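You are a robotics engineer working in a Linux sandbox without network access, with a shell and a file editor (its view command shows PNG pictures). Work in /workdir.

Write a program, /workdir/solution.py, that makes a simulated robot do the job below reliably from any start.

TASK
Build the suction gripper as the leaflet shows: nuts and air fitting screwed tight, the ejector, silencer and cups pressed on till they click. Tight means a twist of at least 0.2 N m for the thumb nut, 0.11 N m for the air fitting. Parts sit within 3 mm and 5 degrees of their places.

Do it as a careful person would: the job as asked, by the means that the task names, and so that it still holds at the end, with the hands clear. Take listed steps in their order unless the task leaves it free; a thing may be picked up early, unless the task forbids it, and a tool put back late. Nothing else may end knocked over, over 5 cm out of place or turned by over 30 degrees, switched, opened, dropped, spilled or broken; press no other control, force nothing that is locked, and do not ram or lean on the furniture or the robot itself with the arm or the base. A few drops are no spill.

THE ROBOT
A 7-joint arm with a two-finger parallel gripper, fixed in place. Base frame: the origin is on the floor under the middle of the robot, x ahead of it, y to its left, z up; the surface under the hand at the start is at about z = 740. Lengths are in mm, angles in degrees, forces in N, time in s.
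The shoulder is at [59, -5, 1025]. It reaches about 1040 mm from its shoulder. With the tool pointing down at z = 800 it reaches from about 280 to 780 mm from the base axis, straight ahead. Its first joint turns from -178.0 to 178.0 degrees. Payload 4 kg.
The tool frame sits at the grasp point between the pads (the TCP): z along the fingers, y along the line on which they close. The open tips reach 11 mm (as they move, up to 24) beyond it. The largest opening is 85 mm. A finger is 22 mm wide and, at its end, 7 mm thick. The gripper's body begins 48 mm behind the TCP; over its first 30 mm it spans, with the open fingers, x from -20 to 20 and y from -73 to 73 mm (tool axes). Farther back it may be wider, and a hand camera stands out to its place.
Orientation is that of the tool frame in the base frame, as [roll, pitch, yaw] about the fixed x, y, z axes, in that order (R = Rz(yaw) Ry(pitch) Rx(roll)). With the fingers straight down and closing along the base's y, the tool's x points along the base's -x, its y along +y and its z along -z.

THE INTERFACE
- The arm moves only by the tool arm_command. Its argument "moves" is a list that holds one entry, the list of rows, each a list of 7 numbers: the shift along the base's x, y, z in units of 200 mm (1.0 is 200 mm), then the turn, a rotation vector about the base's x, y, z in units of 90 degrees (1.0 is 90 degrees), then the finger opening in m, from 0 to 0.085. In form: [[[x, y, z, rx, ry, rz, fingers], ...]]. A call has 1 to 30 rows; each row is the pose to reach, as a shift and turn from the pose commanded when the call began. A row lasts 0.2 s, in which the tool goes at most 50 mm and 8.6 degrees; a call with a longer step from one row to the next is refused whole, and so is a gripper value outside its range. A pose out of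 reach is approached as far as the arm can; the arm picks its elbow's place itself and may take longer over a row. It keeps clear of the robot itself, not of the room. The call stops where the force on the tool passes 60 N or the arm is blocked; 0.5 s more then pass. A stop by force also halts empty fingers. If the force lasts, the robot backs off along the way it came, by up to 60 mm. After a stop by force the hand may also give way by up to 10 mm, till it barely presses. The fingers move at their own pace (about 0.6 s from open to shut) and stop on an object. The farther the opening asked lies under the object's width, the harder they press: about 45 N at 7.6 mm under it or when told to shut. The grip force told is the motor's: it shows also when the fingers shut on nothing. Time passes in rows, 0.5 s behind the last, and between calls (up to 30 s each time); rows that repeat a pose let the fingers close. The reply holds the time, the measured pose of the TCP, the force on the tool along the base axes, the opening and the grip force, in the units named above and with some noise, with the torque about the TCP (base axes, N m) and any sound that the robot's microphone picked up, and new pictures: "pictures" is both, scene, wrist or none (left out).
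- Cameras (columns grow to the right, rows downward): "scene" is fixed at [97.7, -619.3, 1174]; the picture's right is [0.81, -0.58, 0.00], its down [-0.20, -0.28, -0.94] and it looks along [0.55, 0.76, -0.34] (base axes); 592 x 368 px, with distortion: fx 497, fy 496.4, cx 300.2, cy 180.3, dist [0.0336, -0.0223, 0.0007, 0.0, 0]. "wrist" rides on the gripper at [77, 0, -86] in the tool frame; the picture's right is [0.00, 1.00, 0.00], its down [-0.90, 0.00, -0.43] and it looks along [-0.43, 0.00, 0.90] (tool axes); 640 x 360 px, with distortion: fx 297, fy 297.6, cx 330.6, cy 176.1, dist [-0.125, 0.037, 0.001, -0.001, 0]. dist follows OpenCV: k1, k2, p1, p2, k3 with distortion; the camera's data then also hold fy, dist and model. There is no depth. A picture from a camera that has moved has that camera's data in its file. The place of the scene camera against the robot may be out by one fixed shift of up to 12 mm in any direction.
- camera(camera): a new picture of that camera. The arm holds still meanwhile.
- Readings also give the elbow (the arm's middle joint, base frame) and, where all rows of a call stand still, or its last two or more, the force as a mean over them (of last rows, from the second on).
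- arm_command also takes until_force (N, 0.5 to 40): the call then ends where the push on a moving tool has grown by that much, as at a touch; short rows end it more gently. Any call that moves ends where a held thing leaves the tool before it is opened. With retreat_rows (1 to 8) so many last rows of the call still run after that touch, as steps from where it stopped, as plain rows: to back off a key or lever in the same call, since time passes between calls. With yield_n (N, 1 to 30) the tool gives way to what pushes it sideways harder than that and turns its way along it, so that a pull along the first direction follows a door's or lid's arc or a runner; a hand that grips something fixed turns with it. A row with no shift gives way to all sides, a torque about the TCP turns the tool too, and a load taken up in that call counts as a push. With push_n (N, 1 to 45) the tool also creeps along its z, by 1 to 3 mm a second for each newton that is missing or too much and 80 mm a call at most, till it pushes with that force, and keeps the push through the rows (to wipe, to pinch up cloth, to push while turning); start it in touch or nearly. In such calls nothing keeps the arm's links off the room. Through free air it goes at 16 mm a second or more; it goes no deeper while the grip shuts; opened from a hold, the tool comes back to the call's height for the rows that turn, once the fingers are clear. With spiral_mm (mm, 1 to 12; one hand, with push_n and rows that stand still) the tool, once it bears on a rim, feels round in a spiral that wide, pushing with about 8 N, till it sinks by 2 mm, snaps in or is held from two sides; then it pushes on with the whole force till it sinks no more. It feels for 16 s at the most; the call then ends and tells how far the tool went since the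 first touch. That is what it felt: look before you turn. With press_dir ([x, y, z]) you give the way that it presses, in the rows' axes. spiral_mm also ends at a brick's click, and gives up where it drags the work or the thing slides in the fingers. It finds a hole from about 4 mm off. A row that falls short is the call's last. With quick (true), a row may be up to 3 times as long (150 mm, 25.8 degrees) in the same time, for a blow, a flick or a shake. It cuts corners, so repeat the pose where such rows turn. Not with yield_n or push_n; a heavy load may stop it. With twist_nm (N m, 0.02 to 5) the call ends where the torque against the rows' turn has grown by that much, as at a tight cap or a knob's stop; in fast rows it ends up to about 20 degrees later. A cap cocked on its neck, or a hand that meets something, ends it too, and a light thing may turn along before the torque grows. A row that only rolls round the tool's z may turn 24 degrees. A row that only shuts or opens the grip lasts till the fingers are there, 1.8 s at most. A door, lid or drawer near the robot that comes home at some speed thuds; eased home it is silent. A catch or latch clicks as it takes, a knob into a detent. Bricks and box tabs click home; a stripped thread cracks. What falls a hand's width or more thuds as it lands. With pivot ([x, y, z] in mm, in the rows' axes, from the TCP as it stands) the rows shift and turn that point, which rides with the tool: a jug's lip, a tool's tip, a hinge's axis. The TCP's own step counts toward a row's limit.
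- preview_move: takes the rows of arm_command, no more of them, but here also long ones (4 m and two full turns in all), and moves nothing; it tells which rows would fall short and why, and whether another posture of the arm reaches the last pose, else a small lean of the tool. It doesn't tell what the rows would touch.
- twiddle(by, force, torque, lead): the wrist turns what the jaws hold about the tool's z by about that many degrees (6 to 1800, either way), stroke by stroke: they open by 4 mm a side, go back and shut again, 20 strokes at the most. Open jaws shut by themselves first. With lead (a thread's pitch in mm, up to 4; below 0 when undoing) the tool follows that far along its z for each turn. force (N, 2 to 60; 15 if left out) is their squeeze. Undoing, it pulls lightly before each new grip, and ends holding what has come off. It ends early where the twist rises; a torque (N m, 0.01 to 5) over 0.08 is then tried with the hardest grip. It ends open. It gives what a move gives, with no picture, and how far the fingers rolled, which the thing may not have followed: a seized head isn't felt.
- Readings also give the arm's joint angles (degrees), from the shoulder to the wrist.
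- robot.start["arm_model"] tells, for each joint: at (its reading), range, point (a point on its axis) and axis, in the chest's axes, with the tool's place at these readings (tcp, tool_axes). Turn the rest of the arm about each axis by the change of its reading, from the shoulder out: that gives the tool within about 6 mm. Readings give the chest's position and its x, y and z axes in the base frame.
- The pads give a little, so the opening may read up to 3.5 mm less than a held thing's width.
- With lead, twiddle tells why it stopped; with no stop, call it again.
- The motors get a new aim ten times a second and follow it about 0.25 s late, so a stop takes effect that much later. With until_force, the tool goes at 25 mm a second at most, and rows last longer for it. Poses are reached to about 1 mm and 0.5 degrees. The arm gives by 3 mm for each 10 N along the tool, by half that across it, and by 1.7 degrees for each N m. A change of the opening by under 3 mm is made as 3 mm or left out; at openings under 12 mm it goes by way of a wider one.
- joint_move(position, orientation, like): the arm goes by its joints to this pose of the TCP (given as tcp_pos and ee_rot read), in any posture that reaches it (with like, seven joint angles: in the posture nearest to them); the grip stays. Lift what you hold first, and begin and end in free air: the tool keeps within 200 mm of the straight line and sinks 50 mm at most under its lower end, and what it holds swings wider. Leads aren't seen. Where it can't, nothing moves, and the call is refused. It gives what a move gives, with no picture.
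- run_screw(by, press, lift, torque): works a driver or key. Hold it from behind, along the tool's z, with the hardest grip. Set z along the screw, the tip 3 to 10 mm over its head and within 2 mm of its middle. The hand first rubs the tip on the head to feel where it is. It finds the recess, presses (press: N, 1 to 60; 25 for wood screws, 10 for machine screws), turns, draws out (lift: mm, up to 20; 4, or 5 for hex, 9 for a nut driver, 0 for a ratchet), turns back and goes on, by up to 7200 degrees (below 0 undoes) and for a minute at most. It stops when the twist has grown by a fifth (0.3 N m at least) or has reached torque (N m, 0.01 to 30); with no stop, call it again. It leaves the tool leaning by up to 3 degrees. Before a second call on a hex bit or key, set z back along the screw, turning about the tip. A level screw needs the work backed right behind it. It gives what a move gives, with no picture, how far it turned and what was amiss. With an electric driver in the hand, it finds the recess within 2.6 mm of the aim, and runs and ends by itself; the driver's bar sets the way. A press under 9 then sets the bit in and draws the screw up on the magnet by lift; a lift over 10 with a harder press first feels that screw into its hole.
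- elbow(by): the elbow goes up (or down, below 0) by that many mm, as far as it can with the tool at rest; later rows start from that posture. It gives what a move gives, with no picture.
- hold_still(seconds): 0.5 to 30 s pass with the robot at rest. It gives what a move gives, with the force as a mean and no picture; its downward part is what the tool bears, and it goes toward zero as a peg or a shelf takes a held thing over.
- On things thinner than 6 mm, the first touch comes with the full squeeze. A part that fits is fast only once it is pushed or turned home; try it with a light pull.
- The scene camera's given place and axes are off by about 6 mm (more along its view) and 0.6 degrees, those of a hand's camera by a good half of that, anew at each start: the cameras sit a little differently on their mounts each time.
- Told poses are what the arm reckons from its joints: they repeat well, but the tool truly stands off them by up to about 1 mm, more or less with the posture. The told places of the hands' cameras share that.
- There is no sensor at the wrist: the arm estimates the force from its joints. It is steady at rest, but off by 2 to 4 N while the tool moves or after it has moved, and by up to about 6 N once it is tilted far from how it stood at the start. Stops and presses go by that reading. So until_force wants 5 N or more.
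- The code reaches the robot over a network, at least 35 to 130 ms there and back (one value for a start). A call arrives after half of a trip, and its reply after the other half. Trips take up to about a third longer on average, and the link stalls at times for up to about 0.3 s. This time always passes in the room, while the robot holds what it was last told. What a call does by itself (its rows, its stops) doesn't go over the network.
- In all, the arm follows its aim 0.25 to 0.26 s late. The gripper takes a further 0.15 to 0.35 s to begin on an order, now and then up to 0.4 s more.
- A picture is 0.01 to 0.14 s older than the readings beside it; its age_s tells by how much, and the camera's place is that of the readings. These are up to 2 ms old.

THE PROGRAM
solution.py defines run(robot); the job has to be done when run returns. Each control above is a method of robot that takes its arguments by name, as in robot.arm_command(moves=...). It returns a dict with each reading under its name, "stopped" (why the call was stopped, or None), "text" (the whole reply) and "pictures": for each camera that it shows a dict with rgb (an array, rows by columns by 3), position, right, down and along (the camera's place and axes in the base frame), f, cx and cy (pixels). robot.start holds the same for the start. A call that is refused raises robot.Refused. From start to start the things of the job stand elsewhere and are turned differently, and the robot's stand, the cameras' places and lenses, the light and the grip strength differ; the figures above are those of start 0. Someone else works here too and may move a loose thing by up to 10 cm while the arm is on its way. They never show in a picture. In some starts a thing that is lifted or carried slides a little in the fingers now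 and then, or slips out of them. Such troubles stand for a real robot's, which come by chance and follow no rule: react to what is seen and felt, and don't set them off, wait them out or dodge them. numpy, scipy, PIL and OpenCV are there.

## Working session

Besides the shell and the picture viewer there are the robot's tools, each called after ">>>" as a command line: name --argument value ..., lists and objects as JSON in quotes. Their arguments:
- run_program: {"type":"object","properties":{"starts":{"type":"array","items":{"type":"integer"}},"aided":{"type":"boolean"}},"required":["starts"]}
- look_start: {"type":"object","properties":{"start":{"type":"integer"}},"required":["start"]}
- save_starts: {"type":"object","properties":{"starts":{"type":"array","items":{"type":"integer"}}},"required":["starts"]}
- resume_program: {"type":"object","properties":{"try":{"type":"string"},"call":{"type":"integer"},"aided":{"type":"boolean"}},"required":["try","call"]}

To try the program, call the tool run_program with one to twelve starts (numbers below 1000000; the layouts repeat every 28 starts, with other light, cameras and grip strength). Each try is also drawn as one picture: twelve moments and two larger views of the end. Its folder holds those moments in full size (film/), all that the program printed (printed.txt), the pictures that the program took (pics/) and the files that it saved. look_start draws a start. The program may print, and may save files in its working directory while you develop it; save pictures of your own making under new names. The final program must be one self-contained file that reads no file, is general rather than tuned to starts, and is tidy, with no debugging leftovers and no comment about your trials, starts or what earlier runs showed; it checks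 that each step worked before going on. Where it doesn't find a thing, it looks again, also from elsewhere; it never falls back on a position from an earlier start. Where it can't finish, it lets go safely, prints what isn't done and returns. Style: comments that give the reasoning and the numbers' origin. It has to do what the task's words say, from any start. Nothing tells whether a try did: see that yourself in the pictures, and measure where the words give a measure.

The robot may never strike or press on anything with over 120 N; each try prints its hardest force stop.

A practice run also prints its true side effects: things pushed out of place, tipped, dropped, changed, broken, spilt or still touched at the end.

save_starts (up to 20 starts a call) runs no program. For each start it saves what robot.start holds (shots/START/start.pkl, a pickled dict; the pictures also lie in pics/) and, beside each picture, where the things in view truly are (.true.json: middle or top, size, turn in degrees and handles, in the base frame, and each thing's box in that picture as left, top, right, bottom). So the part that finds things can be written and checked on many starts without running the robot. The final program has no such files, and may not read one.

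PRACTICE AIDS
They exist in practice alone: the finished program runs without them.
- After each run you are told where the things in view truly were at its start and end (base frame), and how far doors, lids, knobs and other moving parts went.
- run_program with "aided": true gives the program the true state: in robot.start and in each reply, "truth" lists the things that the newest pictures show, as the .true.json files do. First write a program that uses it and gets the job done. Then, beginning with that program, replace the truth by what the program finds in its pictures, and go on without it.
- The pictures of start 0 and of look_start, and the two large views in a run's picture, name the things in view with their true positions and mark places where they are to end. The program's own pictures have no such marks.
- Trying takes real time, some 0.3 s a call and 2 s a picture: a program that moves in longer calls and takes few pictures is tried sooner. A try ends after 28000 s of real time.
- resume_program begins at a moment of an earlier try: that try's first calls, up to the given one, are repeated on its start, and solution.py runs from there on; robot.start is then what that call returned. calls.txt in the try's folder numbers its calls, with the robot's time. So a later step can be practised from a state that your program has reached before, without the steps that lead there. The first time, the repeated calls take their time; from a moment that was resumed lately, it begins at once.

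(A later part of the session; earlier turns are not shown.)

```bash
cd /workdir; cat src/65*.py src/70*.py
```

```text
# ---------------------------------------------------------------- choosing grasps

# What a grasp is for: to fit the part, to stand it up on the board, or to lay it there so that
# the next grasp can stand it up.
FIT, STAND, LAY = 0, 1, 2


class Grasp:
    """A pose of the hand, with the width of what it takes and the opening it comes with."""

    def __init__(self, pos, rot, width, opening, cost, purpose=FIT, drop=0.0):
        self.pos, self.rot, self.width, self.opening = pos, rot, width, opening
        self.cost, self.purpose, self.drop = cost, purpose, drop


def ways_in(rot):
    """The steepest direction along which open fingers slide past what is between them."""
    return unit(UP - rot[..., 2:, 1] * rot[..., 1])


def doubt_of(points):
    """The clearance that points of the hand keep from the ground: the hand's shape is known
    best at the tips."""
    return np.interp(points[:, 2], [-50, 5], [5, 1.2])


class Room:
    """Rates poses of the hand near a place by the room round it and by the arm's reach."""

    # Cost by the margin (mm) that is kept from the sides of known things, and from the larger
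    # things' guessed shape, which the hand may feel its way into if there is no other way.
    KNOWN = {0: 7, 1.5: 4, 3: 2, 6: 0.7, 12: 0}
    GUESSED = {-30: 16, -16: 11, -6: 6, 3: 2, 12: 0}

    def __init__(self, arm, bench, centre, half=(260, 260), cell=1.0, leave_out=()):
        self.arm = arm
        parts = [part for part in bench.loose + bench.fitted if part not in leave_out]
        slabs = [slab for slab in (bench.board, bench.manifold, bench.plate) if slab not in leave_out]
        self.known = Relief(bench, centre, half, cell, parts, slabs)
        self.guessed = Relief(bench, centre, np.add(half, 100), 3, [], [], clutter=True)

    def reach_cost(self, pos, rot):
        stretch, bend, roll = self.arm.posture(pos, rot)
        cost = 3 * ramp(stretch, 0.92, 0.98) + 3 * ramp(stretch, 0.42, 0.345) + 2 * ramp(np.abs(roll), 110, 158)
        return np.where(self.arm.reaches(pos, rot) & self.arm.reaches(pos + 30 * ways_in(rot), rot), cost, np.inf)

    def room_cost(self, pos, rot, points):
        """For poses of a hand that has these points, on the last 20 mm of its way in."""
        cost = np.zeros(len(pos))
        tips = np.flatnonzero(points[:, 2] > points[:, 2].max() - 5)
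        for first in range(0, len(pos), 200000 // len(points)):
            batch = slice(first, first + 200000 // len(points))
            placed = pos[batch, None] + points @ rot[batch].transpose(0, 2, 1) - doubt_of(points)[:, None] * UP
            placed = np.hstack([placed] + [placed[:, tips] + back * ways_in(rot[batch])[:, None] for back in (8, 20)])
            for relief, prices, worst in ((self.known, self.KNOWN, np.inf), (self.guessed, self.GUESSED, 25)):
                cells, price = relief.cells(placed), np.full(len(placed), worst, float)
                for margin in prices:
                    price[(relief.with_margin(margin)[cells] < placed[..., 2]).all(1)] = prices[margin]
                cost[batch] += price
        return cost

    def cost(self, pos, rot, width, opening):
        """The whole cost of poses at which the fingers move between two openings."""
        cost = self.reach_cost(pos, rot)
        fine = np.isfinite(cost)
        shut = hand_points(width)
        cost[fine] += self.room_cost(pos[fine], rot[fine], np.vstack([hand_points(opening), shut[shut[:, 2] > 10]]))
        return cost


@cache
def holds_for(kind):
    """Ways in which a part can sit between the pads, its axis slanting in their plane: the axis
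    and the middle in tool axes, the width, the cost, the purpose and the drop at letting go."""
    slant, x, z = (grid.ravel() for grid in np.meshgrid(
        np.arange(-140, 141, 10), np.arange(-30, 31, 2), np.arange(-30, 31, 2)))
    axes = np.column_stack([np.sin(np.radians(slant)), 0 * x, -np.cos(np.radians(slant))])
    heights = np.arange(0.25, kind.length, 0.5)
    radii = kind.radius_at(heights)
    line = np.column_stack([x, z])[:, None] + (heights - kind.length / 2)[:, None] * axes[:, None, ::2]
    outside = np.maximum(np.abs(line[..., 0]) - 11, line[..., 1])     # of the pad; z counts from its tip
    radius = np.max(radii * (outside < 1.5), 1)
    touching = (outside < -1) & (radii > radius[:, None] - kind.give)
    contact = 0.5 * touching.sum(1)
    good = contact >= 4
    axes, radius, contact, touching = axes[good], radius[good], contact[good], touching[good]
    widths = 2 * np.round(radius * 2) / 2
    centres = np.column_stack([x[good], 0 * radius, z[good] + tip_reach(widths)])
    off_middle = np.abs(np.sum(touching * (heights - kind.length / 2), 1) / touching.sum(1))
    cost = 5 * ramp(contact, 13, 4) + 0.06 * off_middle + 2 * ramp(np.min(np.where(touching, outside[good], 0), 1), -6, -1)
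    # How far the hand would reach below the part when that stands on the board, or lies on it.
    sides = np.cross(axes, [0, 1, 0]) * -np.sign(axes[:, :1] + 1e-9)
    below = np.zeros((2, len(axes)))
    for width in np.unique(widths):
        corners = np.vstack([box_corners(box) for box in hand_boxes(width)])
        for row, (up, depth) in enumerate(((axes, kind.length / 2), (sides, kind.radius))):
            lowest = np.min(up @ corners.T - 1.5 * doubt_of(corners), 1) - np.sum(up * centres, 1)
            below[row, widths == width] = np.maximum(-lowest - depth, 0)[widths == width]
    stands = below[0] <= kind.may_drop
    drops = np.where(stands, below[0], below[1])
    cost += np.where(stands, 12 + 4 * ramp(axes[:, 2], -0.7, 0), 24) + 0.4 * drops
    good = stands | (below[1] <= 3)
    return [column[good] for column in (axes, centres, widths, cost, np.where(stands, STAND, LAY), drops)]


def turns_that_align(tool_axes, axis, closing):
    """Orientations of the tool that bring axes in its xz plane onto `axis`, its y onto `closing`."""
    y = np.broadcast_to([0.0, 1.0, 0.0], tool_axes.shape)
    there = np.stack(np.broadcast_arrays(axis, closing, np.cross(axis, closing)), -1)
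    return there @ np.stack([tool_axes, y, np.cross(tool_axes, y)], -2)


def plan_grasp(room, part, failed, lean=0.0):
    """The cheapest grasp of a loose part, keeping away from those that failed. One that stands is
    taken for fitting by a hand with that lean."""
    kind = part.kind
    axes, centres, widths, costs, purposes, drops = holds_for(kind)
    if part.stands:
        for rank, height in enumerate(kind.grips):
            width = 2 * kind.radius_at(np.arange(height, kind.length, 0.25)).max()
            axis = hand_down(0.0, lean)[2]
            centre = tip_reach(width) * UP + (kind.length / 2 - height - 11 * abs(axis[0])) * axis
            axes, centres = np.vstack([axes, axis]), np.vstack([centres, centre])
            widths, costs = np.append(widths, width), np.append(costs, 0.7 * rank)
            purposes, drops = np.append(purposes, FIT), np.append(drops, 0)
    level = unit(np.cross(part.axis, UP + 1e-6))
    closings = heading(np.arange(0, 360, 15)) @ np.array([level, np.cross(part.axis, level), UP])
    closings = closings[np.abs(closings[:, 2]) < 0.72]
    slants, slant_of = np.unique(np.round(axes, 6), axis=0, return_inverse=True)
    turns = turns_that_align(slants[:, None], part.axis, closings)
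    holds, ways = np.nonzero(turns[slant_of.ravel(), :, 2, 2] < -0.45)
    rot = turns[slant_of.ravel()[holds], ways]
    pos = part.centre - np.einsum("nij,nj->ni", rot, centres[holds])
    base = costs[holds] + 3 * np.abs(rot[:, 2, 1]) + 1.5 * (1 - rot[:, 2, 2] ** 2)
    for grasp in failed:
        base += 10 * ((angle(rot[..., 2], grasp.rot[:, 2]) < 12) & (np.abs(rot[..., 1] @ grasp.rot[:, 1]) > 0.95)
                      & (norm(pos - grasp.pos) < 25))
    best, reach = None, room.reach_cost(pos, rot)
    for width in np.unique(widths):
        for gap, price in ((13, 0), (7, 2)):
            # The tips alone sort out most; of each orientation the best three are then rated in full.
            picks = np.flatnonzero((widths[holds] == width) & (base + reach + price < (best.cost if best else np.inf)))
            tips = np.vstack([box_corners(box)[1::2] for box in (*hand_boxes(width + gap)[[0, 6]], *hand_boxes(width)[[0, 6]])])
            rough = base[picks] + room.room_cost(pos[picks], rot[picks], tips)
            family = (slant_of.ravel()[holds[picks]] * 24 + ways[picks])[np.isfinite(rough)]
            picks, rough = picks[np.isfinite(rough)], rough[np.isfinite(rough)]
            order = np.lexsort((rough, family))
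            picks = picks[order[np.arange(len(order)) - np.searchsorted(family[order], family[order]) < 3]]
            total = base[picks] + price + room.cost(pos[picks], rot[picks], width, width + gap)
            if len(picks) and total.min() < (best.cost if best else np.inf):
                k = picks[total.argmin()]
                best = Grasp(pos[k], rot[k], width, width + gap, total.min(), purposes[holds[k]], drops[holds[k]])
    return best


def plan_put_down(arm, bench, held, grasp):
    """The hand's pose that stands or lays a held part on a free spot of the board."""
    board = bench.board.frame
    room = Room(arm, bench, board.origin, (380, 520), 2.0)
    flat = np.abs(room.known.heights - board.origin[2]) < 1.5
    space = 2 * cv2.distanceTransform(flat.astype(np.uint8), cv2.DIST_L2, 5)
    spots = room.known.grid[::9, ::9].reshape(-1, 3) + 10 * UP
    reach = norm((spots - arm.shoulder)[:, :2])
    price = (8 * ramp(space[::9, ::9].ravel(), 65, 15) + 0.005 * norm(spots - arm.pos)
             + 5 * ramp(reach, 620, 700) + 3 * ramp(reach, 420, 320) + 99 * (space[::9, ::9].ravel() < held.kind.radius + 5))
    best = np.argsort(price)[:60]
    closings, opening = heading(np.arange(0, 360, 15)), 2 * held.kind.radius + 12
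    if grasp.purpose != LAY:
        rot, height = turns_that_align(held.axis, UP, closings), held.kind.length / 2
    else:
        rot, height = turns_that_align(held.axis, np.cross(UP, closings) * np.sign(held.axis[0]), closings), held.kind.radius
    spot, way = np.repeat(best, len(rot)), np.tile(np.arange(len(rot)), len(best))
    pos = spots[spot] + (height + grasp.drop) * UP - rot[way] @ held.centre
    total = price[spot] + room.cost(pos, rot[way], grasp.width, opening) + 0.004 * norm(turn_vector(rot @ arm.rot.T))[way]
    k = total.argmin()
    return Grasp(pos[k], rot[way[k]], grasp.width, opening, total[k], grasp.purpose, grasp.drop)


# ---------------------------------------------------------------- moving about and looking

BENCH_LEVEL = 740.0                          # as the task gives it; a touch then tells it exactly
MOUNT_DOUBT = (3, 3, 3, 0.6, 0.6, 0.6)       # mm and degrees
PLATE_DOUBT = (10, 10, 10, 20, 20, 5)        # it may lean on something


class Rover:
    """The arm on the bench: it moves clear of what is known and takes the pictures that tell more."""

    def __init__(self, robot):
        self.arm, self.bench = Arm(robot), Bench()
        self.camera = Camera(robot.start["pictures"]["wrist"], self.arm.tool)
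        self.load = np.zeros((0, 3))         # points of what the hand holds, in tool axes

    def surroundings(self):
        bench = self.bench
        return Relief(bench, bench.board.frame.origin, (420, 540), 3, bench.loose + bench.fitted, clutter=True)

    def go_home(self):
        """High over the bench, in the arm's plain posture."""
        arm = self.arm
        pos = np.array([[*arm.pos[:2], max(arm.pos[2], 1000)]])
        arm.line(arm.within_reach(pos, arm.rot[None])[0])
        with suppress(Mishap):
            arm.unwind(arm.shoulder + [430, 50, 40], hand_down(0.0, 12))

    def go(self, pos, rot, **options):
        """Travels to a pose; if the arm's posture does not allow that, by way of its plain one."""
        arm = self.arm
        if abs(arm.joints[2]) > 40:          # the elbow has swung aside to spare the last joint
            arm.call("elbow", by=300)
        if not self.travel(pos, rot, **options) and arm.fell_short:
            self.go_home()
            self.travel(pos, rot, **options)
        if arm.stopped:
            raise Mishap(arm.stopped)

    def travel(self, pos, rot, **options):
        """To a pose by a way that passes 15 mm over all that is known, and no higher: what slips
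        out of the fingers should not fall far."""
        arm = self.arm
        places, turns = arm.route(pos, rot)
        if self.bench.clutter is not None:
            points = np.vstack([hand_points(max(arm.width, 1), 1.5), hand_points(max(arm.opening, arm.width, 1), 1.5), self.load])
            rise = self.surroundings().rise(places[:, None] + points @ turns.transpose(0, 2, 1), 12) + 15
            heights = places[:, 2] + np.maximum(rise, 0)
            heights = np.minimum(np.maximum.accumulate(heights), np.maximum.accumulate(heights[::-1])[::-1])
            if rise.max() > 0:               # rows cut corners, so it rises a step early and sinks a step late
                places[:, 2] = np.max([heights, np.r_[heights[1:], 0], np.r_[0, heights[:-1]]], 0)
        return arm.along([*arm.within_reach(places, turns), pos], [*turns, rot], **options)

    def view(self):
        """The picture that came with the last move, or a new one."""
        arm = self.arm
        if not arm.reply.get("pictures"):
            arm.shift(0, rest=0, picture=True)
        return View(self.camera, arm.reply["pictures"]["wrist"]["rgb"], arm.tool, max(arm.width, 1))

    def look(self, target, offset, lean=12, yaw=None):
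        """Takes a picture that has the target at `offset` in the camera's axes, or farther off
        where things are in the hand's way. The hand leans as the arm's reach needs it."""
        arm, mount = self.arm, self.camera.mount
        yaw = bearing(target - arm.shoulder) if yaw is None else yaw
        relief = self.surroundings() if self.bench.clutter is not None else None
        for change in sorted(range(-30, 50, 4), key=abs):
            rot = hand_down(yaw, lean + change)
            for farther in np.arange(1, 2.5, 0.1):
                pos = target - rot @ mount.to_base(farther * np.array(offset))
                if relief is None or relief.rise(pos + hand_points(85, 1.5) @ rot.T, 12) < -15:
                    break
            if 0.38 < arm.posture(pos, rot)[0] < 0.96:
                break
        arm.opening = 85.0
        with suppress(Mishap):               # a picture from where it stopped serves too
            self.go(pos, rot, rest=2, picture=True)
        return self.view()

    def look_round(self, place, distance):
        """Three views of a place from different sides."""
        return [self.look(place, np.array(way) * distance) for way in ((-0.4, -0.25, 1), (0, 0.4, 1.1), (0.4, -0.25, 1))]

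    def survey(self, spread=1.0, twist=0.0):
        """Twelve overlapping views of the board and the bench round it."""
        board = self.bench.board
        return [self.look(board.at((spread * x, spread * y * way)), (0, -30, 270), lean, board.frame.yaw + twist)
                for x, lean, way in ((-150, 8, 1), (0, 18, -1), (160, 30, 1)) for y in (-280, -95, 95, 280)]

    def take_stock(self):
        """Calibrates the camera on the manifold and maps the bench."""
        arm, bench = self.arm, self.bench
        self.go_home()
        ahead = np.array([arm.shoulder[0] + 510, arm.shoulder[1] + 75, BENCH_LEVEL])
        for aside in ([0, 0, 0], [90, -110, 0], [-60, 130, 0], [90, 130, 0]):
            far = [self.look(ahead + aside + [0, side, 0], (0, -90, 430), yaw=0) for side in (-110, 110)]
            close = self.calibrate(far, ahead)
            if close:
                break
        else:
            raise Unfinished("the manifold was not found")
        self.balance(close)
        for view in far + close:
            view.refresh()
        bench.board.search(far, ahead, (480, 640), bench.manifold.frame.origin[2] - 38)
        bench.board.frame = min(bench.board.frame.both_ways(), key=lambda frame: abs(frame.yaw))
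        bench.board.fit(far, (10, 10, 0.1, 0.05, 0.05, 3), (12, 6, 3))
        self.touch_manifold()
        views = self.survey()
        bench.manifold.fit(far + close + views, (3, 3, 0.01, 0.05, 0.05, 1), (3, 2, 1.2), mount_doubt=MOUNT_DOUBT)
        bench.board.frame.origin[2] = bench.manifold.frame.origin[2] - 38
        if bench.board.fit(views, (5, 5, 0.01, 0.01, 0.01, 2), (5, 3, 2)) < 0.4:
            bench.board.locate(views, ahead, (480, 640), bench.board.frame.origin[2:], (10, 10, 0.01, 0.01, 0.01, 3))
            bench.board.frame = min(bench.board.frame.both_ways(), key=lambda frame: abs(frame.yaw))
        bench.plate.locate(views, bench.board.frame.origin, (300, 440), [bench.level + 24], PLATE_DOUBT)
        bench.map_clutter(views + far)
        bench.find_parts(views, bench.board.frame.origin, 600)

    def calibrate(self, far, ahead):
        """Finds the manifold in two far views, and corrects the camera's mount from three close ones
        between which the hand only turns about its own axis. Returns those, or None if it failed."""
        arm, manifold, camera = self.arm, self.bench.manifold, self.camera
        top = BENCH_LEVEL + 48
        camera.mount = camera.told_mount
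        for view in far:
            view.refresh()
        manifold.search(far, ahead, (360, 460), top)
        rough = manifold.frame.origin
        if max(manifold.locate([view], rough, (150, 150), [top], (10, 10, 10, 1, 1, 5)) for view in far) < 0.4:
            return None
        frames, close = [], []
        for yaw in bearing(rough - arm.shoulder) + np.array([-100, 0, 100]):
            self.go(arm.within_reach(rough[None] + 100 * UP, hand_down(yaw)[None])[0], hand_down(yaw), rest=3, picture=True)
            close.append(self.view())
            manifold.locate(close[-1:], rough, (150, 150), [top], (10, 10, 10, 1, 1, 5))
            frames.append(manifold.frame)
        # Each view puts the manifold off its true place by the mount's error, turned with the hand.
        rows = np.vstack([np.hstack([np.eye(3), -view.tool.axes]) for view in close] + [[0, 0, 1, 0, 0, 0]])
        solution = np.linalg.lstsq(rows, np.hstack([frame.origin for frame in frames] + [top]), rcond=None)[0]
        manifold.frame = Frame(solution[:3], frames[1].axes)
        camera.mount = Frame(camera.mount.origin + solution[3:], camera.mount.axes)
        for view in far + close:
            view.refresh()
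        return close if manifold.fit(far + close, (3, 3, 1, 1, 1, 1), (3, 2, 1.2), mount_doubt=MOUNT_DOUBT) > 0.6 else None

    def balance(self, views):
        """Takes the board round the manifold, the commonest thing there, as neutral grey."""
        grid = level_grid((0, 0), (135, 80), 3, -38)
        ring = self.bench.manifold.frame.to_base(grid[(np.abs(grid[..., :2]) > (105, 72)).any(-1)])
        colours = np.vstack([sample(view.rgb, view.project(ring))[view.sees(ring)] for view in views]) + 8.0
        colours = colours[colours.mean(1) > np.percentile(colours.mean(1), 40)]
        self.camera.neutral = np.median(colours / colours.mean(1, keepdims=True), 0).astype(np.float32)

    def touch_manifold(self):
        """Pictures leave heights least sure; a touch with the shut tips ties them to the arm's."""
        arm, manifold = self.arm, self.bench.manifold
        arm.opening = 0.0
        top = manifold.at(PLATE_PLACE, tip_reach(0))
        arm.line(top + 12 * UP, rest=3)
        if arm.line(top - 10 * UP, step=1.2, rest=0, until_force=6) or arm.fell_short:
            raise Mishap("the manifold's top was not felt")
        manifold.frame = Frame([*manifold.frame.origin[:2], arm.pos[2] - tip_reach(0)], yawed(manifold.frame.yaw))
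        arm.shift(90 * UP)
```

```bash
cd /workdir; cat src/80*.py src/90*.py
```

```text
# ---------------------------------------------------------------- getting a part into the hand

# Surveys to try in turn for a part that is missing: (spread, twist).
SEARCHES = [(1.0, 0), (1.35, 0), (1.15, 30), (0.8, -30)]


class Fetcher(Rover):
    """Finds parts, stands them up where needed, and takes them upright."""

    def __init__(self, robot):
        super().__init__(robot)
        self.held = self.grasp = None        # the part in the hand, in tool axes, and its grasp
        self.squash = 0.0

    def inspect(self, place, distance=170):
        """Replaces what was known of the parts round a place by what three views show."""
        self.bench.find_parts(self.look_round(place, distance), place, 0.42 * distance)

    def plan(self, part, failed=(), lean=0.0, without=()):
        return plan_grasp(Room(self.arm, self.bench, part.centre, leave_out=(part, *without)), part, failed, lean)

    def choose(self, kind, failed):
        """The part of a kind to take next: one that lies on the work, else the easiest. Doubtful
        finds and parts that have been tried come last."""
        bench = self.bench

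        def cost(part):
            grasp = self.plan(part, failed)
            return ((grasp.cost if grasp else 99) + 30 * ramp(part.score, 0.27, 0.2)
                    - 60 * (bench.over_manifold(part.centre) and part.score > 0.27)
                    + 8 * sum(norm(tried.pos - part.centre) < 50 for tried in failed))

        for search in [*SEARCHES, None]:
            parts = [part for part in bench.loose if part.kind is kind]
            if parts:
                return min(parts, key=cost)
            if search:
                bench.find_parts(self.survey(*search), bench.board.frame.origin, 600)
        raise Unfinished(f"a {kind.name} was not found")

    def in_the_way(self, part, grasp):
        """A neighbour that leaves no good grasp of a part, and the grasp to move that one with."""
        cost = grasp.cost if grasp else np.inf
        for other in self.bench.loose:
            if cost > 26 and other is not part and other.distance(part.centre) < 60:
                freed, moving = self.plan(part, without=(other,)), self.plan(other)
                if freed and moving and max(freed.cost, moving.cost) < cost - 10:
                    return other, moving
        return None

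    def fetch(self, kind, lean):
        """Ends with a part upright in a hand that has this lean."""
        bench, failed, place = self.bench, [], None
        for _ in range(24):
            if place is None:
                place = self.choose(kind, failed).centre
            self.inspect(place)
            near = [part for part in bench.loose if part.kind is kind and norm(part.centre - place) < 45]
            if not near:                     # moved by someone, or rolled away
                self.inspect(place, 330)
                place = None
                continue
            part = min(near, key=lambda part: norm(part.centre - place))
            grasp = self.plan(part, failed, lean)
            taken, grasp = self.in_the_way(part, grasp) or (part, grasp)
            if grasp is None:
                raise Unfinished(f"there is no room to take a {kind.name}")
            try:
                self.take(taken, grasp)
            except Mishap:
                failed.append(grasp)
                self.recover()
                place = None if len(failed) % 3 == 0 else part.centre
                continue
            if taken is part and grasp.purpose == FIT:
                return
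            try:
                place = self.put_down()
            except Mishap:
                place = self.recover()
            place = place if taken is part else part.centre
        raise Unfinished(f"a {kind.name} could not be taken")

    def approach(self, grasp, way):
        """To a grasp along `way`, feeling its way from where the hand comes near anything."""
        arm, pos, rot = self.arm, grasp.pos, grasp.rot
        self.grasp, arm.opening = grasp, grasp.opening
        relief, points = self.surroundings(), pos + hand_points(grasp.opening, 1.5) @ rot.T
        back = next((back for back in range(20, 80, 10) if relief.rise(points + back * way, 3) < 0), 80)
        self.go(arm.within_reach(pos[None] + back * way, rot[None])[0], rot)
        if arm.line(pos + 6 * way, rot, step=4, rest=1, until_force=9):
            arm.line(pos, rot, step=2, rest=2, until_force=8)
        if norm(arm.pos - pos) > 2.5:
            raise Mishap("the hand met something")

    def shut(self, squash=0.0):
        self.squash = squash
        self.arm.set_fingers(0)
        self.check_grip()

    def check_grip(self):
        """The pads give a little and a cup a lot; the sizes are known to 2 mm."""
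        if not -2.5 - self.squash < self.arm.width - self.grasp.width < 2:
            raise Mishap("the fingers do not hold what they should")

    def take(self, part, grasp):
        arm = self.arm
        self.approach(grasp, ways_in(grasp.rot))
        held = part.to_local(arm.tool)
        self.shut(part.kind.squash)
        self.bench.loose.remove(part)
        held.centre[1], held.axis = 0, unit(held.axis * [1, 0, 1])         # the pads centre it
        held.centre[2] += tip_reach(arm.width) - tip_reach(grasp.width)   # and carry it along
        if not self.bench.over_manifold(part.centre):
            arm.shift(12 * UP, step=6)
        elif not arm.shift(12 * UP, step=1.5, until_force=7):
            raise Mishap("the part sits fast")
        self.held, self.load = held, held.surface(4)
        self.check_grip()

    def carry(self, pos, rot, **options):
        self.go(pos, rot, **options)
        self.check_grip()

    def put_down(self, doubt=0.0):
        """Stands or lays the held part on a free spot; it may hang lower than reckoned by `doubt`.
        Returns where it is."""
        arm, held, grasp = self.arm, self.held, self.grasp
        goal = plan_put_down(arm, self.bench, held, grasp)
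        self.go(goal.pos + (10 + doubt) * UP, goal.rot, rest=2)
        arm.line(goal.pos - (0 if grasp.drop else 4) * UP, goal.rot, step=1.5, rest=2, until_force=6)
        if arm.width < 3:
            raise Mishap("the part has slipped out")
        part = held.to_base(arm.tool)
        self.release(goal.opening)
        self.bench.loose.append(part)
        return part.centre

    def release(self, opening, rise=30, **options):
        arm = self.arm
        self.held, self.grasp, self.load = None, None, np.zeros((0, 3))
        if opening != arm.opening:
            arm.set_fingers(opening)
        arm.shift(rise * ways_in(arm.rot), step=15, **options)

    def recover(self):
        """Empties the hand after a mishap, and returns the place where the part may be."""
        arm = self.arm
        arm.shift(0, rest=3)                 # fingers that have lost their part take a moment to meet
        if self.held is not None and arm.width > 3:
            self.load = np.vstack([self.load, self.load - 20 * arm.rot[2]])
            with suppress(Mishap):
                arm.shift(25 * UP, step=5)
                return self.put_down(20)
        place = np.array([*arm.pos[:2], self.bench.level + 20])
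        self.release(arm.opening or max(self.grasp.opening if self.grasp else 0, arm.width + 8))
        return place


# ---------------------------------------------------------------- building the gripper

# Where to try next when a part bears on the rim of its seat, in the tool's x and y. The pads
# centre a part along y, so most of the doubt is along x.
TAPS = [(0, 0), (0.9, 0), (-0.9, 0), (0, 0.9), (0, -0.9), (1.8, 0), (-1.8, 0), (1, 1), (-1, -1), (1, -1), (-1, 1)]

HANDLE = 12.0        # the width of the plate's handle


class Builder(Fetcher):
    """Works through the leaflet. After any mishap it empties the hand, looks the work over and goes
    on with the first step that is not done."""

    def __init__(self, robot):
        super().__init__(robot)
        self.troubled = self.checked = self.plate_lost = False
        self.pulls = 0

    def next_step(self):
        bench = self.bench
        if bench.clutter is None:
            return self.take_stock,
        if self.troubled:
            return self.clear_up,
        seat = next((seat for seat in SEATS if seat not in bench.mounted), None)
        if seat is None:
            return None if self.checked else (self.audit,)
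        if seat.kind not in (FILTER, STEM):
            if not bench.clamped:
                return self.fit_plate,
            if self.pulls < 3 and self.stretch(bench.manifold.frame, SEATS) > 0.98:
                return self.draw_near,
        return self.fit, seat

    def build(self):
        for _ in range(70):                  # a job without mishaps takes 20 steps
            step = self.next_step()
            if step is None:
                return
            self.checked = False
            try:
                step[0](*step[1:])
            except Mishap as mishap:
                print(f"Mishap: {mishap}")
                self.troubled = self.bench.clutter is not None
        raise Unfinished("there were too many mishaps")

    def clear_up(self):
        bench = self.bench
        place = self.recover()
        if self.plate_lost:
            self.find_plate()
            home = bench.manifold.frame.to_local(bench.plate.frame.origin) - [*PLATE_PLACE, 10]
            bench.clamped = norm(home) < 2.5 and angle(bench.plate.frame.axes[:, 2], UP) < 1.5
            self.plate_lost = False
        self.audit()
        self.inspect(place, 330)
        self.troubled = False

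    def audit(self):
        """Looks the work over from three sides and corrects the record of what is fitted."""
        bench = self.bench
        for distance in (250, 340, 420):
            views = self.look_round(bench.manifold.at((0, 0), 15), distance)
            if bench.find_manifold(views) or bench.search_manifold(views):
                break
        else:
            raise Unfinished("the manifold is no longer found")
        bench.find_parts(views, bench.manifold.frame.origin, 0.5 * distance)
        for index, seat in reversed(list(enumerate(SEATS))):
            if (any(later.place == seat.place and later in bench.mounted for later in SEATS[index + 1:])
                    or seat.kind in (FILTER, STEM) and bench.over_manifold(bench.plate.frame.origin)):
                continue                     # hidden under a later part or the plate
            mouth = bench.manifold.at(seat.place, seat.mouth)
            seen = np.nan_to_num([seat.part(bench.manifold).showing(view) for view in views])
            there = seen.max() > 0.15 and all(part.distance(mouth) > 4 for part in bench.loose if part.kind is seat.kind)
            if seat in bench.mounted and not there:
                bench.mounted.remove(seat)
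            elif seat.kind is FILTER and seat not in bench.mounted and there and np.median(seen) > 0.15:
                bench.mounted.append(seat)   # it slipped out right over its bore
        bench.follow_manifold()
        self.checked = True

    def stretch(self, manifold, seats):
        """How straight the arm has to be to hold an upright hand over these seats."""
        places = manifold.to_base([[*seat.place, seat.mouth + 45] for seat in seats])
        return self.arm.posture(places, hand_down(np.zeros(len(places))))[0].max()

    # ------------------------------------------------------------ the small parts

    def fit(self, seat):
        bench = self.bench
        # What is only set into its bore can be set in by a leaning hand, which reaches 80 mm farther.
        far = seat.kind in (FILTER, STEM) and self.stretch(bench.manifold.frame, [seat]) > 0.98
        self.fetch(seat.kind, 15.0 if far else 0.0)
        clicks = self.arm.clicks
        mouth, rot = self.hover(seat)
        self.enter(mouth, rot, seat.entry, seat.bottoms)
        if seat.thread:
            self.screw(seat, mouth)
        if seat.clicks:
            self.press(seat, mouth, clicks)
        self.release(max(self.grasp.opening, self.arm.opening), 45, rest=2, picture=True)
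        bench.mounted.append(seat)
        bench.follow_manifold()
        if not bench.fitted[-1].showing(self.view()) > 0.25:
            self.audit()

    def hover(self, seat):
        """Carries the held part over its seat and looks where that is now. Returns the hand's pose
        at which the part is at the seat's mouth."""
        arm, bench, foot = self.arm, self.bench, self.held.at(0)
        rot = turns_that_align(self.held.axis, UP, heading(np.arange(0, 360, 15)))
        pos = bench.manifold.at(seat.place, seat.home if seat.bottoms else seat.mouth - seat.entry[1]) - rot @ foot
        room = Room(arm, bench, pos[0])
        cost = np.minimum(room.cost(pos, rot, self.grasp.width, self.grasp.opening), 99 + np.minimum(room.reach_cost(pos, rot), 99))
        rot = rot[np.argmin(cost + 0.004 * norm(turn_vector(rot @ arm.rot.T)))]
        self.carry(bench.manifold.at(seat.place, seat.mouth + 10) - rot @ foot, rot, rest=3, picture=True)
        if not bench.find_manifold([self.view()], [arm.tool.to_base(self.load)]):
            raise Mishap("the manifold is not where it was")
        return bench.manifold.at(seat.place, seat.mouth) - rot @ foot, rot

    def enter(self, mouth, rot, entry, bottoms=True):
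        """Lowers what is held at one spot after another round a pose, until it gets as deep under
        it as `entry` says. Unless it `bottoms` there, it has to get there without a touch."""
        arm = self.arm
        for tap in TAPS:
            aim = mouth + rot @ [*tap, 0] * [1, 1, 0]
            arm.line([*aim[:2], arm.aim.origin[2]], rot)
            free = arm.line(aim - (entry[1] + 2 if bottoms else entry[1] - 0.5) * UP, rot, step=1.3, rest=2, until_force=6)
            self.check_grip()
            depth = mouth[2] - arm.pos[2]
            if arm.fell_short or depth < -4 or (bottoms and (free or depth > entry[1])):
                break
            if depth > entry[0]:
                return
            arm.line([*arm.aim.origin[:2], max(mouth[2], arm.pos[2]) + 3], step=6)
        raise Mishap("the part does not find its seat")

    def screw(self, seat, mouth):
        """Turns the part until the twist rises. It is home only if that takes about the turns that
        the thread is long. The hand drifts during the strokes, so it is set back between calls."""
        arm = self.arm
        pitch, torque = seat.thread
        start, turned, stalls = arm.aim.origin, 0.0, 0
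        needed = 360 * (seat.mouth - seat.home - 2) / pitch
        self.held, self.load = None, np.zeros((0, 3))
        while turned < 1.5 * needed + 900 and stalls < 3:
            arm.call("twiddle", by=750, torque=torque, lead=pitch)
            arm.opening, reason = arm.width, arm.stopped or ""
            turned += arm.reply.get("fingers rolled", 0)
            if "torque asked" in reason and turned > 0.7 * needed:
                return
            stalls += bool(reason) or arm.reply.get("fingers rolled", 0) < 30
            arm.line([*start[:2], max(start[2] - pitch * turned / 360, mouth[2] - seat.mouth + seat.home)])
        if "torque asked" in reason:         # cocked on its thread: take it off again
            arm.call("twiddle", by=-min(turned + 360, 1800), lead=-pitch)
            arm.opening = 0.0
        raise Mishap("the thread does not take")

    def press(self, seat, mouth, clicks):
        """Pushes ever harder until the part clicks. Beyond 34 N it would slide in the fingers."""
        arm = self.arm
        for force in (14, 18, 22, 26, 30, 34):
            if arm.clicks == clicks:
                arm.shift(0, rest=10, push_n=force)
                self.check_grip()
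        arm.shift(0, rest=6, push_n=2)
        home = abs(mouth[2] - arm.pos[2] - (seat.mouth - seat.home)) < 3
        if arm.clicks == clicks and (arm.shift(4 * UP, step=0.7, rest=2, until_force=6) or not home):
            raise Mishap("the part does not click")

    # ------------------------------------------------------------ the plate

    def find_plate(self):
        bench, plate = self.bench, self.bench.plate
        heights = bench.level + np.array([20, 60, 100])       # on the board, on the manifold, on the stems
        for search in ["nearby", *SEARCHES, None]:
            views = [self.look(plate.frame.origin, np.array(way) * 200) for way in ((-0.38, -0.24, 1), (0.38, -0.24, 1))]
            before = plate.frame
            if plate.fit(views, (5, 5, 5, 10, 10, 5), (7, 5, 3, 2, 1.2)) > 0.6:
                return
            plate.frame = before
            if search == "nearby":
                plate.locate(self.look_round(before.origin, 380), before.origin, (240, 240), heights, PLATE_DOUBT)
            elif search:
                plate.locate(self.survey(*search), bench.board.frame.origin, (360, 480), heights, PLATE_DOUBT)
        raise Unfinished("the plate was not found")

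    def grip_handle(self):
        arm, plate = self.arm, self.bench.plate
        rot = plate.frame.axes @ hand_down(np.array([0.0, 180.0]))
        pos = plate.at((0, 0), 4 + tip_reach(HANDLE))
        cost = Room(arm, self.bench, pos, leave_out=(plate,)).reach_cost(np.array([pos, pos]), rot)
        self.approach(Grasp(pos, rot[cost.argmin()], HANDLE, HANDLE + 14, 0), plate.frame.axes[:, 2])
        self.shut()

    def fit_plate(self):
        arm, bench, plate = self.arm, self.bench, self.bench.plate
        self.find_plate()
        self.grip_handle()
        taken_at, held = arm.aim, arm.tool.to_local_frame(plate.frame)
        faces = np.vstack([level_grid((0, 0), plate.half, 4, height).reshape(-1, 3) for height in (0, -6)])
        self.load, plate.frame = held.to_base(faces), Frame(np.zeros(3), np.eye(3))      # off the map
        try:
            arm.shift(15 * UP, step=6)
            self.lay_plate(held)
        except Mishap:
            if arm.width > 3:                # still in the hand: back to where it lay
                with suppress(Mishap):
                    arm.line([*arm.aim.origin[:2], max(arm.pos[2], bench.manifold.frame.origin[2] + 100)], step=5)
                    self.go(taken_at.origin + 25 * UP, taken_at.axes)
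                    arm.line(taken_at.origin, step=2.5, until_force=7)
            plate.frame, self.plate_lost = arm.tool.to_base_frame(held), True
            raise
        bench.clamped = True
        bench.follow_manifold()
        self.release(HANDLE + 12, 60)

    def lay_plate(self, held):
        """Brings the plate over the stems' tips, looks at it and the manifold in one picture, and
        lowers it until it lies on the stems' flanges."""
        arm, bench = self.arm, self.bench
        manifold, in_hand = bench.manifold, new_plate()

        def hand_poses(height):
            axes = np.array([way.axes for way in manifold.frame.both_ways()]) @ held.axes.T
            return manifold.at(PLATE_PLACE, height) - axes @ held.origin, axes

        pos, rot = hand_poses(64)
        way = Room(arm, bench, pos[0]).reach_cost(pos, rot).argmin()
        self.carry(pos[way], rot[way], rest=3, picture=True)
        view = self.view()
        in_hand.frame = arm.tool.to_base_frame(held)
        if in_hand.fit([view], (3, 3, 0.3, 1, 1, 2)) < 0.45 or not bench.find_manifold([view], in_hand.bodies()):
            raise Mishap("the plate or the manifold is not where it should be")
        # One picture tells the plate's place and yaw in the hand well, but not its tilt.
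        held = arm.tool.to_local_frame(Frame(in_hand.frame.origin, yawed(in_hand.frame.yaw)))
        pos, rot = hand_poses(10)
        self.enter(pos[way] + 47 * UP, rot[way], (45, 50))

    def draw_near(self):
        """Screwing and pressing need an upright hand. Where that does not reach all seats, the manifold
        is drawn nearer by the plate's handle, as little as will do and where there is room."""
        arm, bench = self.arm, self.bench
        self.pulls += 1
        before = bench.manifold.frame
        relief = Relief(bench, before.origin, (260, 260), 2, bench.loose, [bench.board])
        space = 2 * cv2.distanceTransform((np.abs(relief.heights - bench.level - 10) < 1.5).astype(np.uint8), cv2.DIST_L2, 5)
        base = level_grid((0, 0), bench.manifold.half + 1, 8, 0).reshape(-1, 3)

        def cost(step):
            gaps = np.hstack([space[relief.cells(before.nudged(share * step).to_base(base))] for share in (0.6, 1)])
            stretch = self.stretch(before.nudged(step), SEATS)
            return (norm(step) / 10 + 15 * ramp(gaps.min(), 12, 0) + 0.3 * np.sum(ramp(gaps, 25, 0) ** 2)
                    + 6 * ramp(stretch, 0.955, 0.978) + 400 * ramp(stretch, 0.978, 1.1))

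        after = before.nudged(min((np.array([x, y, 0, 0, 0, yaw]) for x in range(-112, 1, 7) for y in range(-49, 50, 7)
                                   for yaw in range(-24, 25, 12)), key=cost))
        self.grip_handle()
        goal, held = after.to_base_frame(before.to_local_frame(arm.aim)), arm.tool.to_local_frame(before)
        arm.line(goal.origin, goal.axes, step=2.5, rest=2, until_force=25)
        after = arm.tool.to_base_frame(held)
        bench.manifold.frame = Frame([*after.origin[:2], before.origin[2]], yawed(after.yaw))
        bench.follow_manifold()
        self.release(HANDLE + 12, 60)
        self.audit()


def run(robot):
    builder = Builder(robot)
    try:
        builder.build()
        print("The suction gripper is built.")
    except Unfinished as trouble:
        bench = builder.bench
        left = [seat.kind.name for seat in SEATS if seat not in bench.mounted] + ["plate"] * (not bench.clamped)
        print(f"Not finished, as {trouble}. Not fitted: {', '.join(left)}.")
    finally:
        with suppress(Mishap):
            if builder.grasp:
                builder.recover()
            builder.go_home()
```

```bash
cd /workdir; cat exp/dev.py dev.sh; cat tmp/lg.sh tmp/ev.sh tmp/pv.py tmp/rl.py; ls runs | tail -12; ls runs/014_start8
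```

```text
# ================================================================ development wrapper
real_run = run
import builtins, pickle, time, os, traceback, functools
np.set_printoptions(suppress=True, precision=1, linewidth=200, legacy='1.25')
DEV = dict(resume=None, first=0, last=99, skip=())
#CONFIG


def dump_state(b):
    be = b.bench
    P = lambda p: (p.kind.name, p.centre, p.axis, p.score)
    F = lambda f: None if f is None else (f.origin, f.axes)
    return dict(mount=F(b.camera.mount), neutral=b.camera.neutral, board=F(be.board.frame), manifold=F(be.manifold.frame), plate=F(be.plate.frame),
                loose=[P(p) for p in be.loose], seats=[SEATS.index(p) for p in be.mounted], clamped=be.clamped, clutter=be.clutter,
                lens=(b.camera.focal, b.camera.middle, b.camera.dist), geo=(b.arm.shoulder, b.arm.upper_arm, b.arm.forearm, b.arm.hand),
                extra={k: getattr(b, k) for k in getattr(b, 'KEEP', ()) if hasattr(b, k)})


def load_state(b, s):
    be = b.bench
    P = lambda t: Part([k for k in KINDS if k.name == t[0]][0], *t[1:])
    b.camera.mount, b.camera.neutral = Frame(*s['mount']), s['neutral']
    be.board.frame, be.manifold.frame, be.plate.frame = Frame(*s['board']), Frame(*s['manifold']), Frame(*s['plate'])
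    be.loose, be.mounted, be.clamped, be.clutter = [P(t) for t in s['loose']], [SEATS[k] for k in s.get('seats', [])], s['clamped'], s['clutter']
    be.follow_manifold()
    for k, v in s['extra'].items():
        setattr(b, k, v)


def brief(x):
    if isinstance(x, Part): return f"<{x.kind.name} {x.centre} ax{np.round(x.axis*100).astype(int)} s{x.score:.2f}>"
    if isinstance(x, Grasp): return f"<G{x.purpose} {x.pos} lean{angle(x.rot[:,2],-UP):.0f} yaw{lean_and_yaw(x.rot)[1]:.0f} w{x.width:.0f}/{x.opening:.0f} c{x.cost:.1f} d{x.drop:.1f}>"
    if isinstance(x, Kind): return x.name
    if isinstance(x, Seat): return f'{x.kind.name} {x.place}'
    if isinstance(x, np.ndarray): return str(x) if x.ndim == 1 and x.size < 8 else '.'
    if isinstance(x, (float, np.floating)): return f"{x:.2f}"
    if isinstance(x, (tuple, list)) and len(x) < 5: return '(' + ','.join(brief(y) for y in x) + ')'
    if isinstance(x, (int, str, bool, np.bool_)) or x is None: return str(x)
    return '.'


def run(robot):
    out = open('log.txt', 'w', buffering=1); log = []; t0 = time.time(); n = [0]; depth = [0]; events = []
    def say(*a): builtins.print(' ' * depth[0] + ' '.join(map(str, a)), file=out)
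    state = None
    if DEV['resume']:
        n[0], state = pickle.loads(DEV['resume'])
        robot.start.setdefault('arm_model', state['model']); robot.start['pictures'] = dict(wrist=state['picture'])
    start = robot.start
    plain = Arm.call
    def call(self, control, **a):
        n[0] += 1
        plain(self, control, **a); r = self.reply
        log.append((n[0], control, a, {k: v for k, v in r.items() if k != 'pictures'}, bool(r.get('pictures'))))
        known = ('time_s', 'tcp_pos', 'ee_rot', 'wrist_force', 'mean force', 'torque', 'grip_width', 'grasp_force', 'joint angles', 'elbow', 'chest', 'joints allow', 'truth', 'pictures', 'text', 'stopped')
        more = {k: v for k, v in r.items() if not k.startswith(known)}
        say(f"#{n[0]} t{r['time_s']}", control[:5], len(a['moves'][0]) if 'moves' in a else '', {k: v for k, v in a.items() if k not in ('moves', 'pictures')} or '',
            self.pos, 'F', self.force, f"w{self.width} g{r['grasp_force']}", f"Tz{r['torque'][2]} yaw{r['ee_rot'][2]}" if control == 'twiddle' or 'twist_nm' in a else '', 'PIC' if r.get('pictures') else '', more or '', (r['stopped'] or '')[:150])
        return r
    Arm.call = call
    def trace(owner, name, args=True):
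        f = owner[name] if isinstance(owner, dict) else getattr(owner, name)
        @functools.wraps(f)
        def g(*a, **k):
            if args: say('>', name, *[brief(x) for x in a if brief(x) != '.'])
            depth[0] += 1
            try:
                r = f(*a, **k)
            except (Mishap, Unfinished) as e:
                if not getattr(e, 'told', 0): say('!!', name, repr(e)); events.append(f"#{n[0]} {str(e)[-22:]}"); e.told = 1
                raise
            finally:
                depth[0] -= 1
            if brief(r) not in ('None', '.'): say('<', name, brief(r))
            return r
        owner.__setitem__(name, g) if isinstance(owner, dict) else setattr(owner, name, g)
    for name in TRACED: 
        if hasattr(Builder, name): trace(Builder, name)
    for name in ('plan_grasp', 'plan_put_down'): trace(globals(), name, False)
    fit = Slab.fit
    def slab_fit(self, views, *a, **k):
        r = fit(self, views, *a, **k); say('slab', self.half, len(views), self.frame.origin, f"yaw{self.frame.yaw:.2f} tilt{angle(self.frame.axes[:,2],UP):.1f} share{r:.2f}"); return r
    Slab.fit = slab_fit
    find = Bench.find_parts
    def find_parts(self, views, centre, radius, *a, **k):
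        t = time.time(); old = list(self.loose); find(self, views, centre, radius, *a, **k)
        say(f"found {time.time()-t:.0f}s", *[brief(p) for p in self.loose if p not in old], '| gone', *[p.kind.name for p in old if p not in self.loose])
    Bench.find_parts = find_parts
    plain_next, plain_init, steps, B = Builder.next_step, Builder.__init__, [DEV['first']], []
    def init(self, robot):
        plain_init(self, robot); B.append(self)
        if state:
            load_state(self, state); self.arm.shoulder, self.arm.upper_arm, self.arm.forearm, self.arm.hand = state['geo']
    def next_step(self):
        step = plain_next(self)
        if self.bench.clutter is not None and not self.troubled:
            pickle.dump((n[0], dict(dump_state(self), model=start['arm_model'], picture={k: v for k, v in start['pictures']['wrist'].items() if k != 'rgb'})), open(f'state_{steps[0]}.pkl', 'wb'))
        if step is None or len(self.bench.mounted) >= DEV['last']: return None
        say('=== STEP', steps[0], step[0].__name__, *map(brief, step[1:])); steps[0] += 1
        return step
    Builder.__init__, Builder.next_step = init, next_step
    showing = Part.showing
    def shown(self, view):
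        r = showing(self, view); out.write(f' [{self.kind.name[:4]} {r:.2f}]'); return r
    Part.showing = shown
    globals()['print'] = lambda *a: (say('PRINT', *a), a[0].startswith('Mishap') or builtins.print(*a))
    try:
        real_run(robot)
    except Exception as e:
        say(traceback.format_exc()); builtins.print('CRASH', repr(e)[:200])
    finally:
        pickle.dump(log, open('log.pkl', 'wb'))
        builtins.print(f"seats {len(B[0].bench.mounted)} real {time.time()-t0:.0f}", '; '.join(events)[:300])


TRACED = ['inspect', 'choose', 'fetch', 'take', 'put_down', 'hover', 'enter', 'recover', 'survey', 'audit', 'screw', 'press', 'lay_plate', 'grip_handle', 'find_plate', 'in_the_way', 'calibrate']
#!/bin/sh
# dev.sh [first last [run]]: builds solution.py with the wrapper; with run, resumes at step `first` of runs/<run>
cd /workdir && python3 - "$@" <<'P'
import os,sys,glob,pickle,zlib,base64
a=sys.argv[1:]; cfg=''
if a: cfg=f"DEV.update(first={a[0]}, last={a[1]})\n"
if len(a)>2:
    raw=open(glob.glob(f'runs/{a[2]}*/state_{a[0]}.pkl')[0],'rb').read()
    cfg+=f"import zlib,base64\nDEV['resume']=zlib.decompress(base64.b64decode('{base64.b64encode(zlib.compress(raw)).decode()}'))\n"
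    print('resume at call',pickle.loads(raw)[0])
open('solution.py','w').write(''.join(open(f).read() for f in sorted(glob.glob('src/*.py')))+open('exp/dev.py').read().replace('#CONFIG',cfg)+(open(os.environ['X']).read() if os.environ.get('X') else ''))
P
python3 -m py_compile solution.py
#!/bin/sh
# lg.sh run from to [width]: compact log between calls
awk -v a="#$2" -v b="#$3" '$1==a{p=1} p{print} $1==b{exit}' /workdir/runs/$1/log.txt | sed "s/stopped in row \([0-9]*\): the force on the tool changed.*/STOP\1/; s/arm_c //; s/'until_force'/uf/; s/  */ /g; s/\[ /[/g" | grep -v "^ *[<>] inspect\|< back_off\|> back_off\|< fetch\|> take" | cut -c1-${4:-170}
#!/bin/sh
# ev.sh run [grep pattern]: story of the takes
grep -E "=== |> take|< plan_put_down|< put_down|!!|< enter|> survey" /workdir/runs/$1/log.txt | sed 's/  */ /g; s/\[ /[/g; s/> take //; s/< plan_put_down/   ->/; s/< put_down/   =/; s/ (.*)$//; s/\.[0-9]\([] ]\)/\1/g' | cut -c1-140 | awk '/===/{printf "\n%s %s:",$3,$4; next} /<G0/&&/^ *</{printf " FIT"; next} /< enter/{printf " in%s",$3; next} /^ *->/{printf " -> %s %s",$6,$9; next} /^ *=/{printf " %s",$0; next} {printf "\n   %s",$0}'; echo
import sys,glob,cv2,numpy as np,pickle
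# pv.py cols scale crop(x0,y0,x1,y1|-) run:call ...
def files(run):
    d=glob.glob(f'/workdir/runs/{run}')[0]; log=pickle.load(open(d+'/log.pkl','rb')); ns=[n for n,c,a,r,p in log if p]
    fs=sorted(glob.glob(d+'/pics/*_wrist.png'),key=lambda f:int(f.split('/')[-1].split('_')[0]))
    return dict(zip(ns,fs[len(fs)-len(ns):]))
if __name__=='__main__':
    cols,sc=int(sys.argv[1]),float(sys.argv[2]); ims=[]
    for a in sys.argv[4:]:
        if ':' in a: run,a=a.split(':'); F=files(run)
        im=cv2.imread(F[int(a)])
        if sys.argv[3]!='-': x0,y0,x1,y1=map(int,sys.argv[3].split(',')); im=im[y0:y1,x0:x1]
        im=cv2.resize(im,None,fx=sc,fy=sc,interpolation=cv2.INTER_AREA if sc<1 else cv2.INTER_CUBIC); cv2.putText(im,a,(2,14),0,.5,(0,255,255)); ims.append(im)
    while len(ims)%cols: ims.append(ims[0]*0)
    cv2.imwrite('/workdir/tmp/a.png',np.vstack([np.hstack(ims[i:i+cols]) for i in range(0,len(ims),cols)]))
from lib import *
from pv import files
import json
_d=open('/workdir/exp/dev.py').read(); exec(_d[_d.index('def dump_state'):_d.index('def run(')])
class Run:
    """A logged try: r.view(call), r.truth(call), r.state(k)."""
    def __init__(s,name,state=None):
        s.dir=glob.glob(f'/workdir/runs/{name}')[0]; s.F=files(name); s.log={l[0]:l for l in pickle.load(open(s.dir+'/log.pkl','rb'))}
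        ks=sorted(int(f.split('_')[-1][:-4]) for f in glob.glob(s.dir+'/state_*.pkl')); s.ks=ks; s.state(state or ks[0])
    def state(s,k):
        st=pickle.load(open(f'{s.dir}/state_{k}.pkl','rb'))[1]
        s.camera=Camera.__new__(Camera); s.camera.focal,s.camera.middle,s.camera.dist=st['lens']; s.bench=Bench(); load_state(s,st)
        s.arm=Arm.__new__(Arm); s.arm.shoulder,s.arm.upper_arm,s.arm.forearm,s.arm.hand=st['geo']; s.arm.pos=np.array([500,0,900.]); s.arm.rot=hand_down(0.)
    def view(s,n):
        o=s.log[n][3]; return View(s.camera,cv2.imread(s.F[n])[:,:,::-1],tool_of(o),max(1,o['grip_width']))
    def truth(s,n,name=''): return [t for t in s.log[n][3].get('truth',[]) if name in t['name']]
012_start9
013_start0
013_start14
013_start2
014_start1
014_start11
014_start15
014_start16
014_start3
014_start5
014_start8
014_start9
calls.txt
film
film.png
log.pkl
log.txt
pics
printed.txt
solution.py
state_1.pkl
state_10.pkl
state_11.pkl
state_12.pkl
state_2.pkl
state_3.pkl
state_4.pkl
state_5.pkl
state_6.pkl
state_7.pkl
state_8.pkl
state_9.pkl
```

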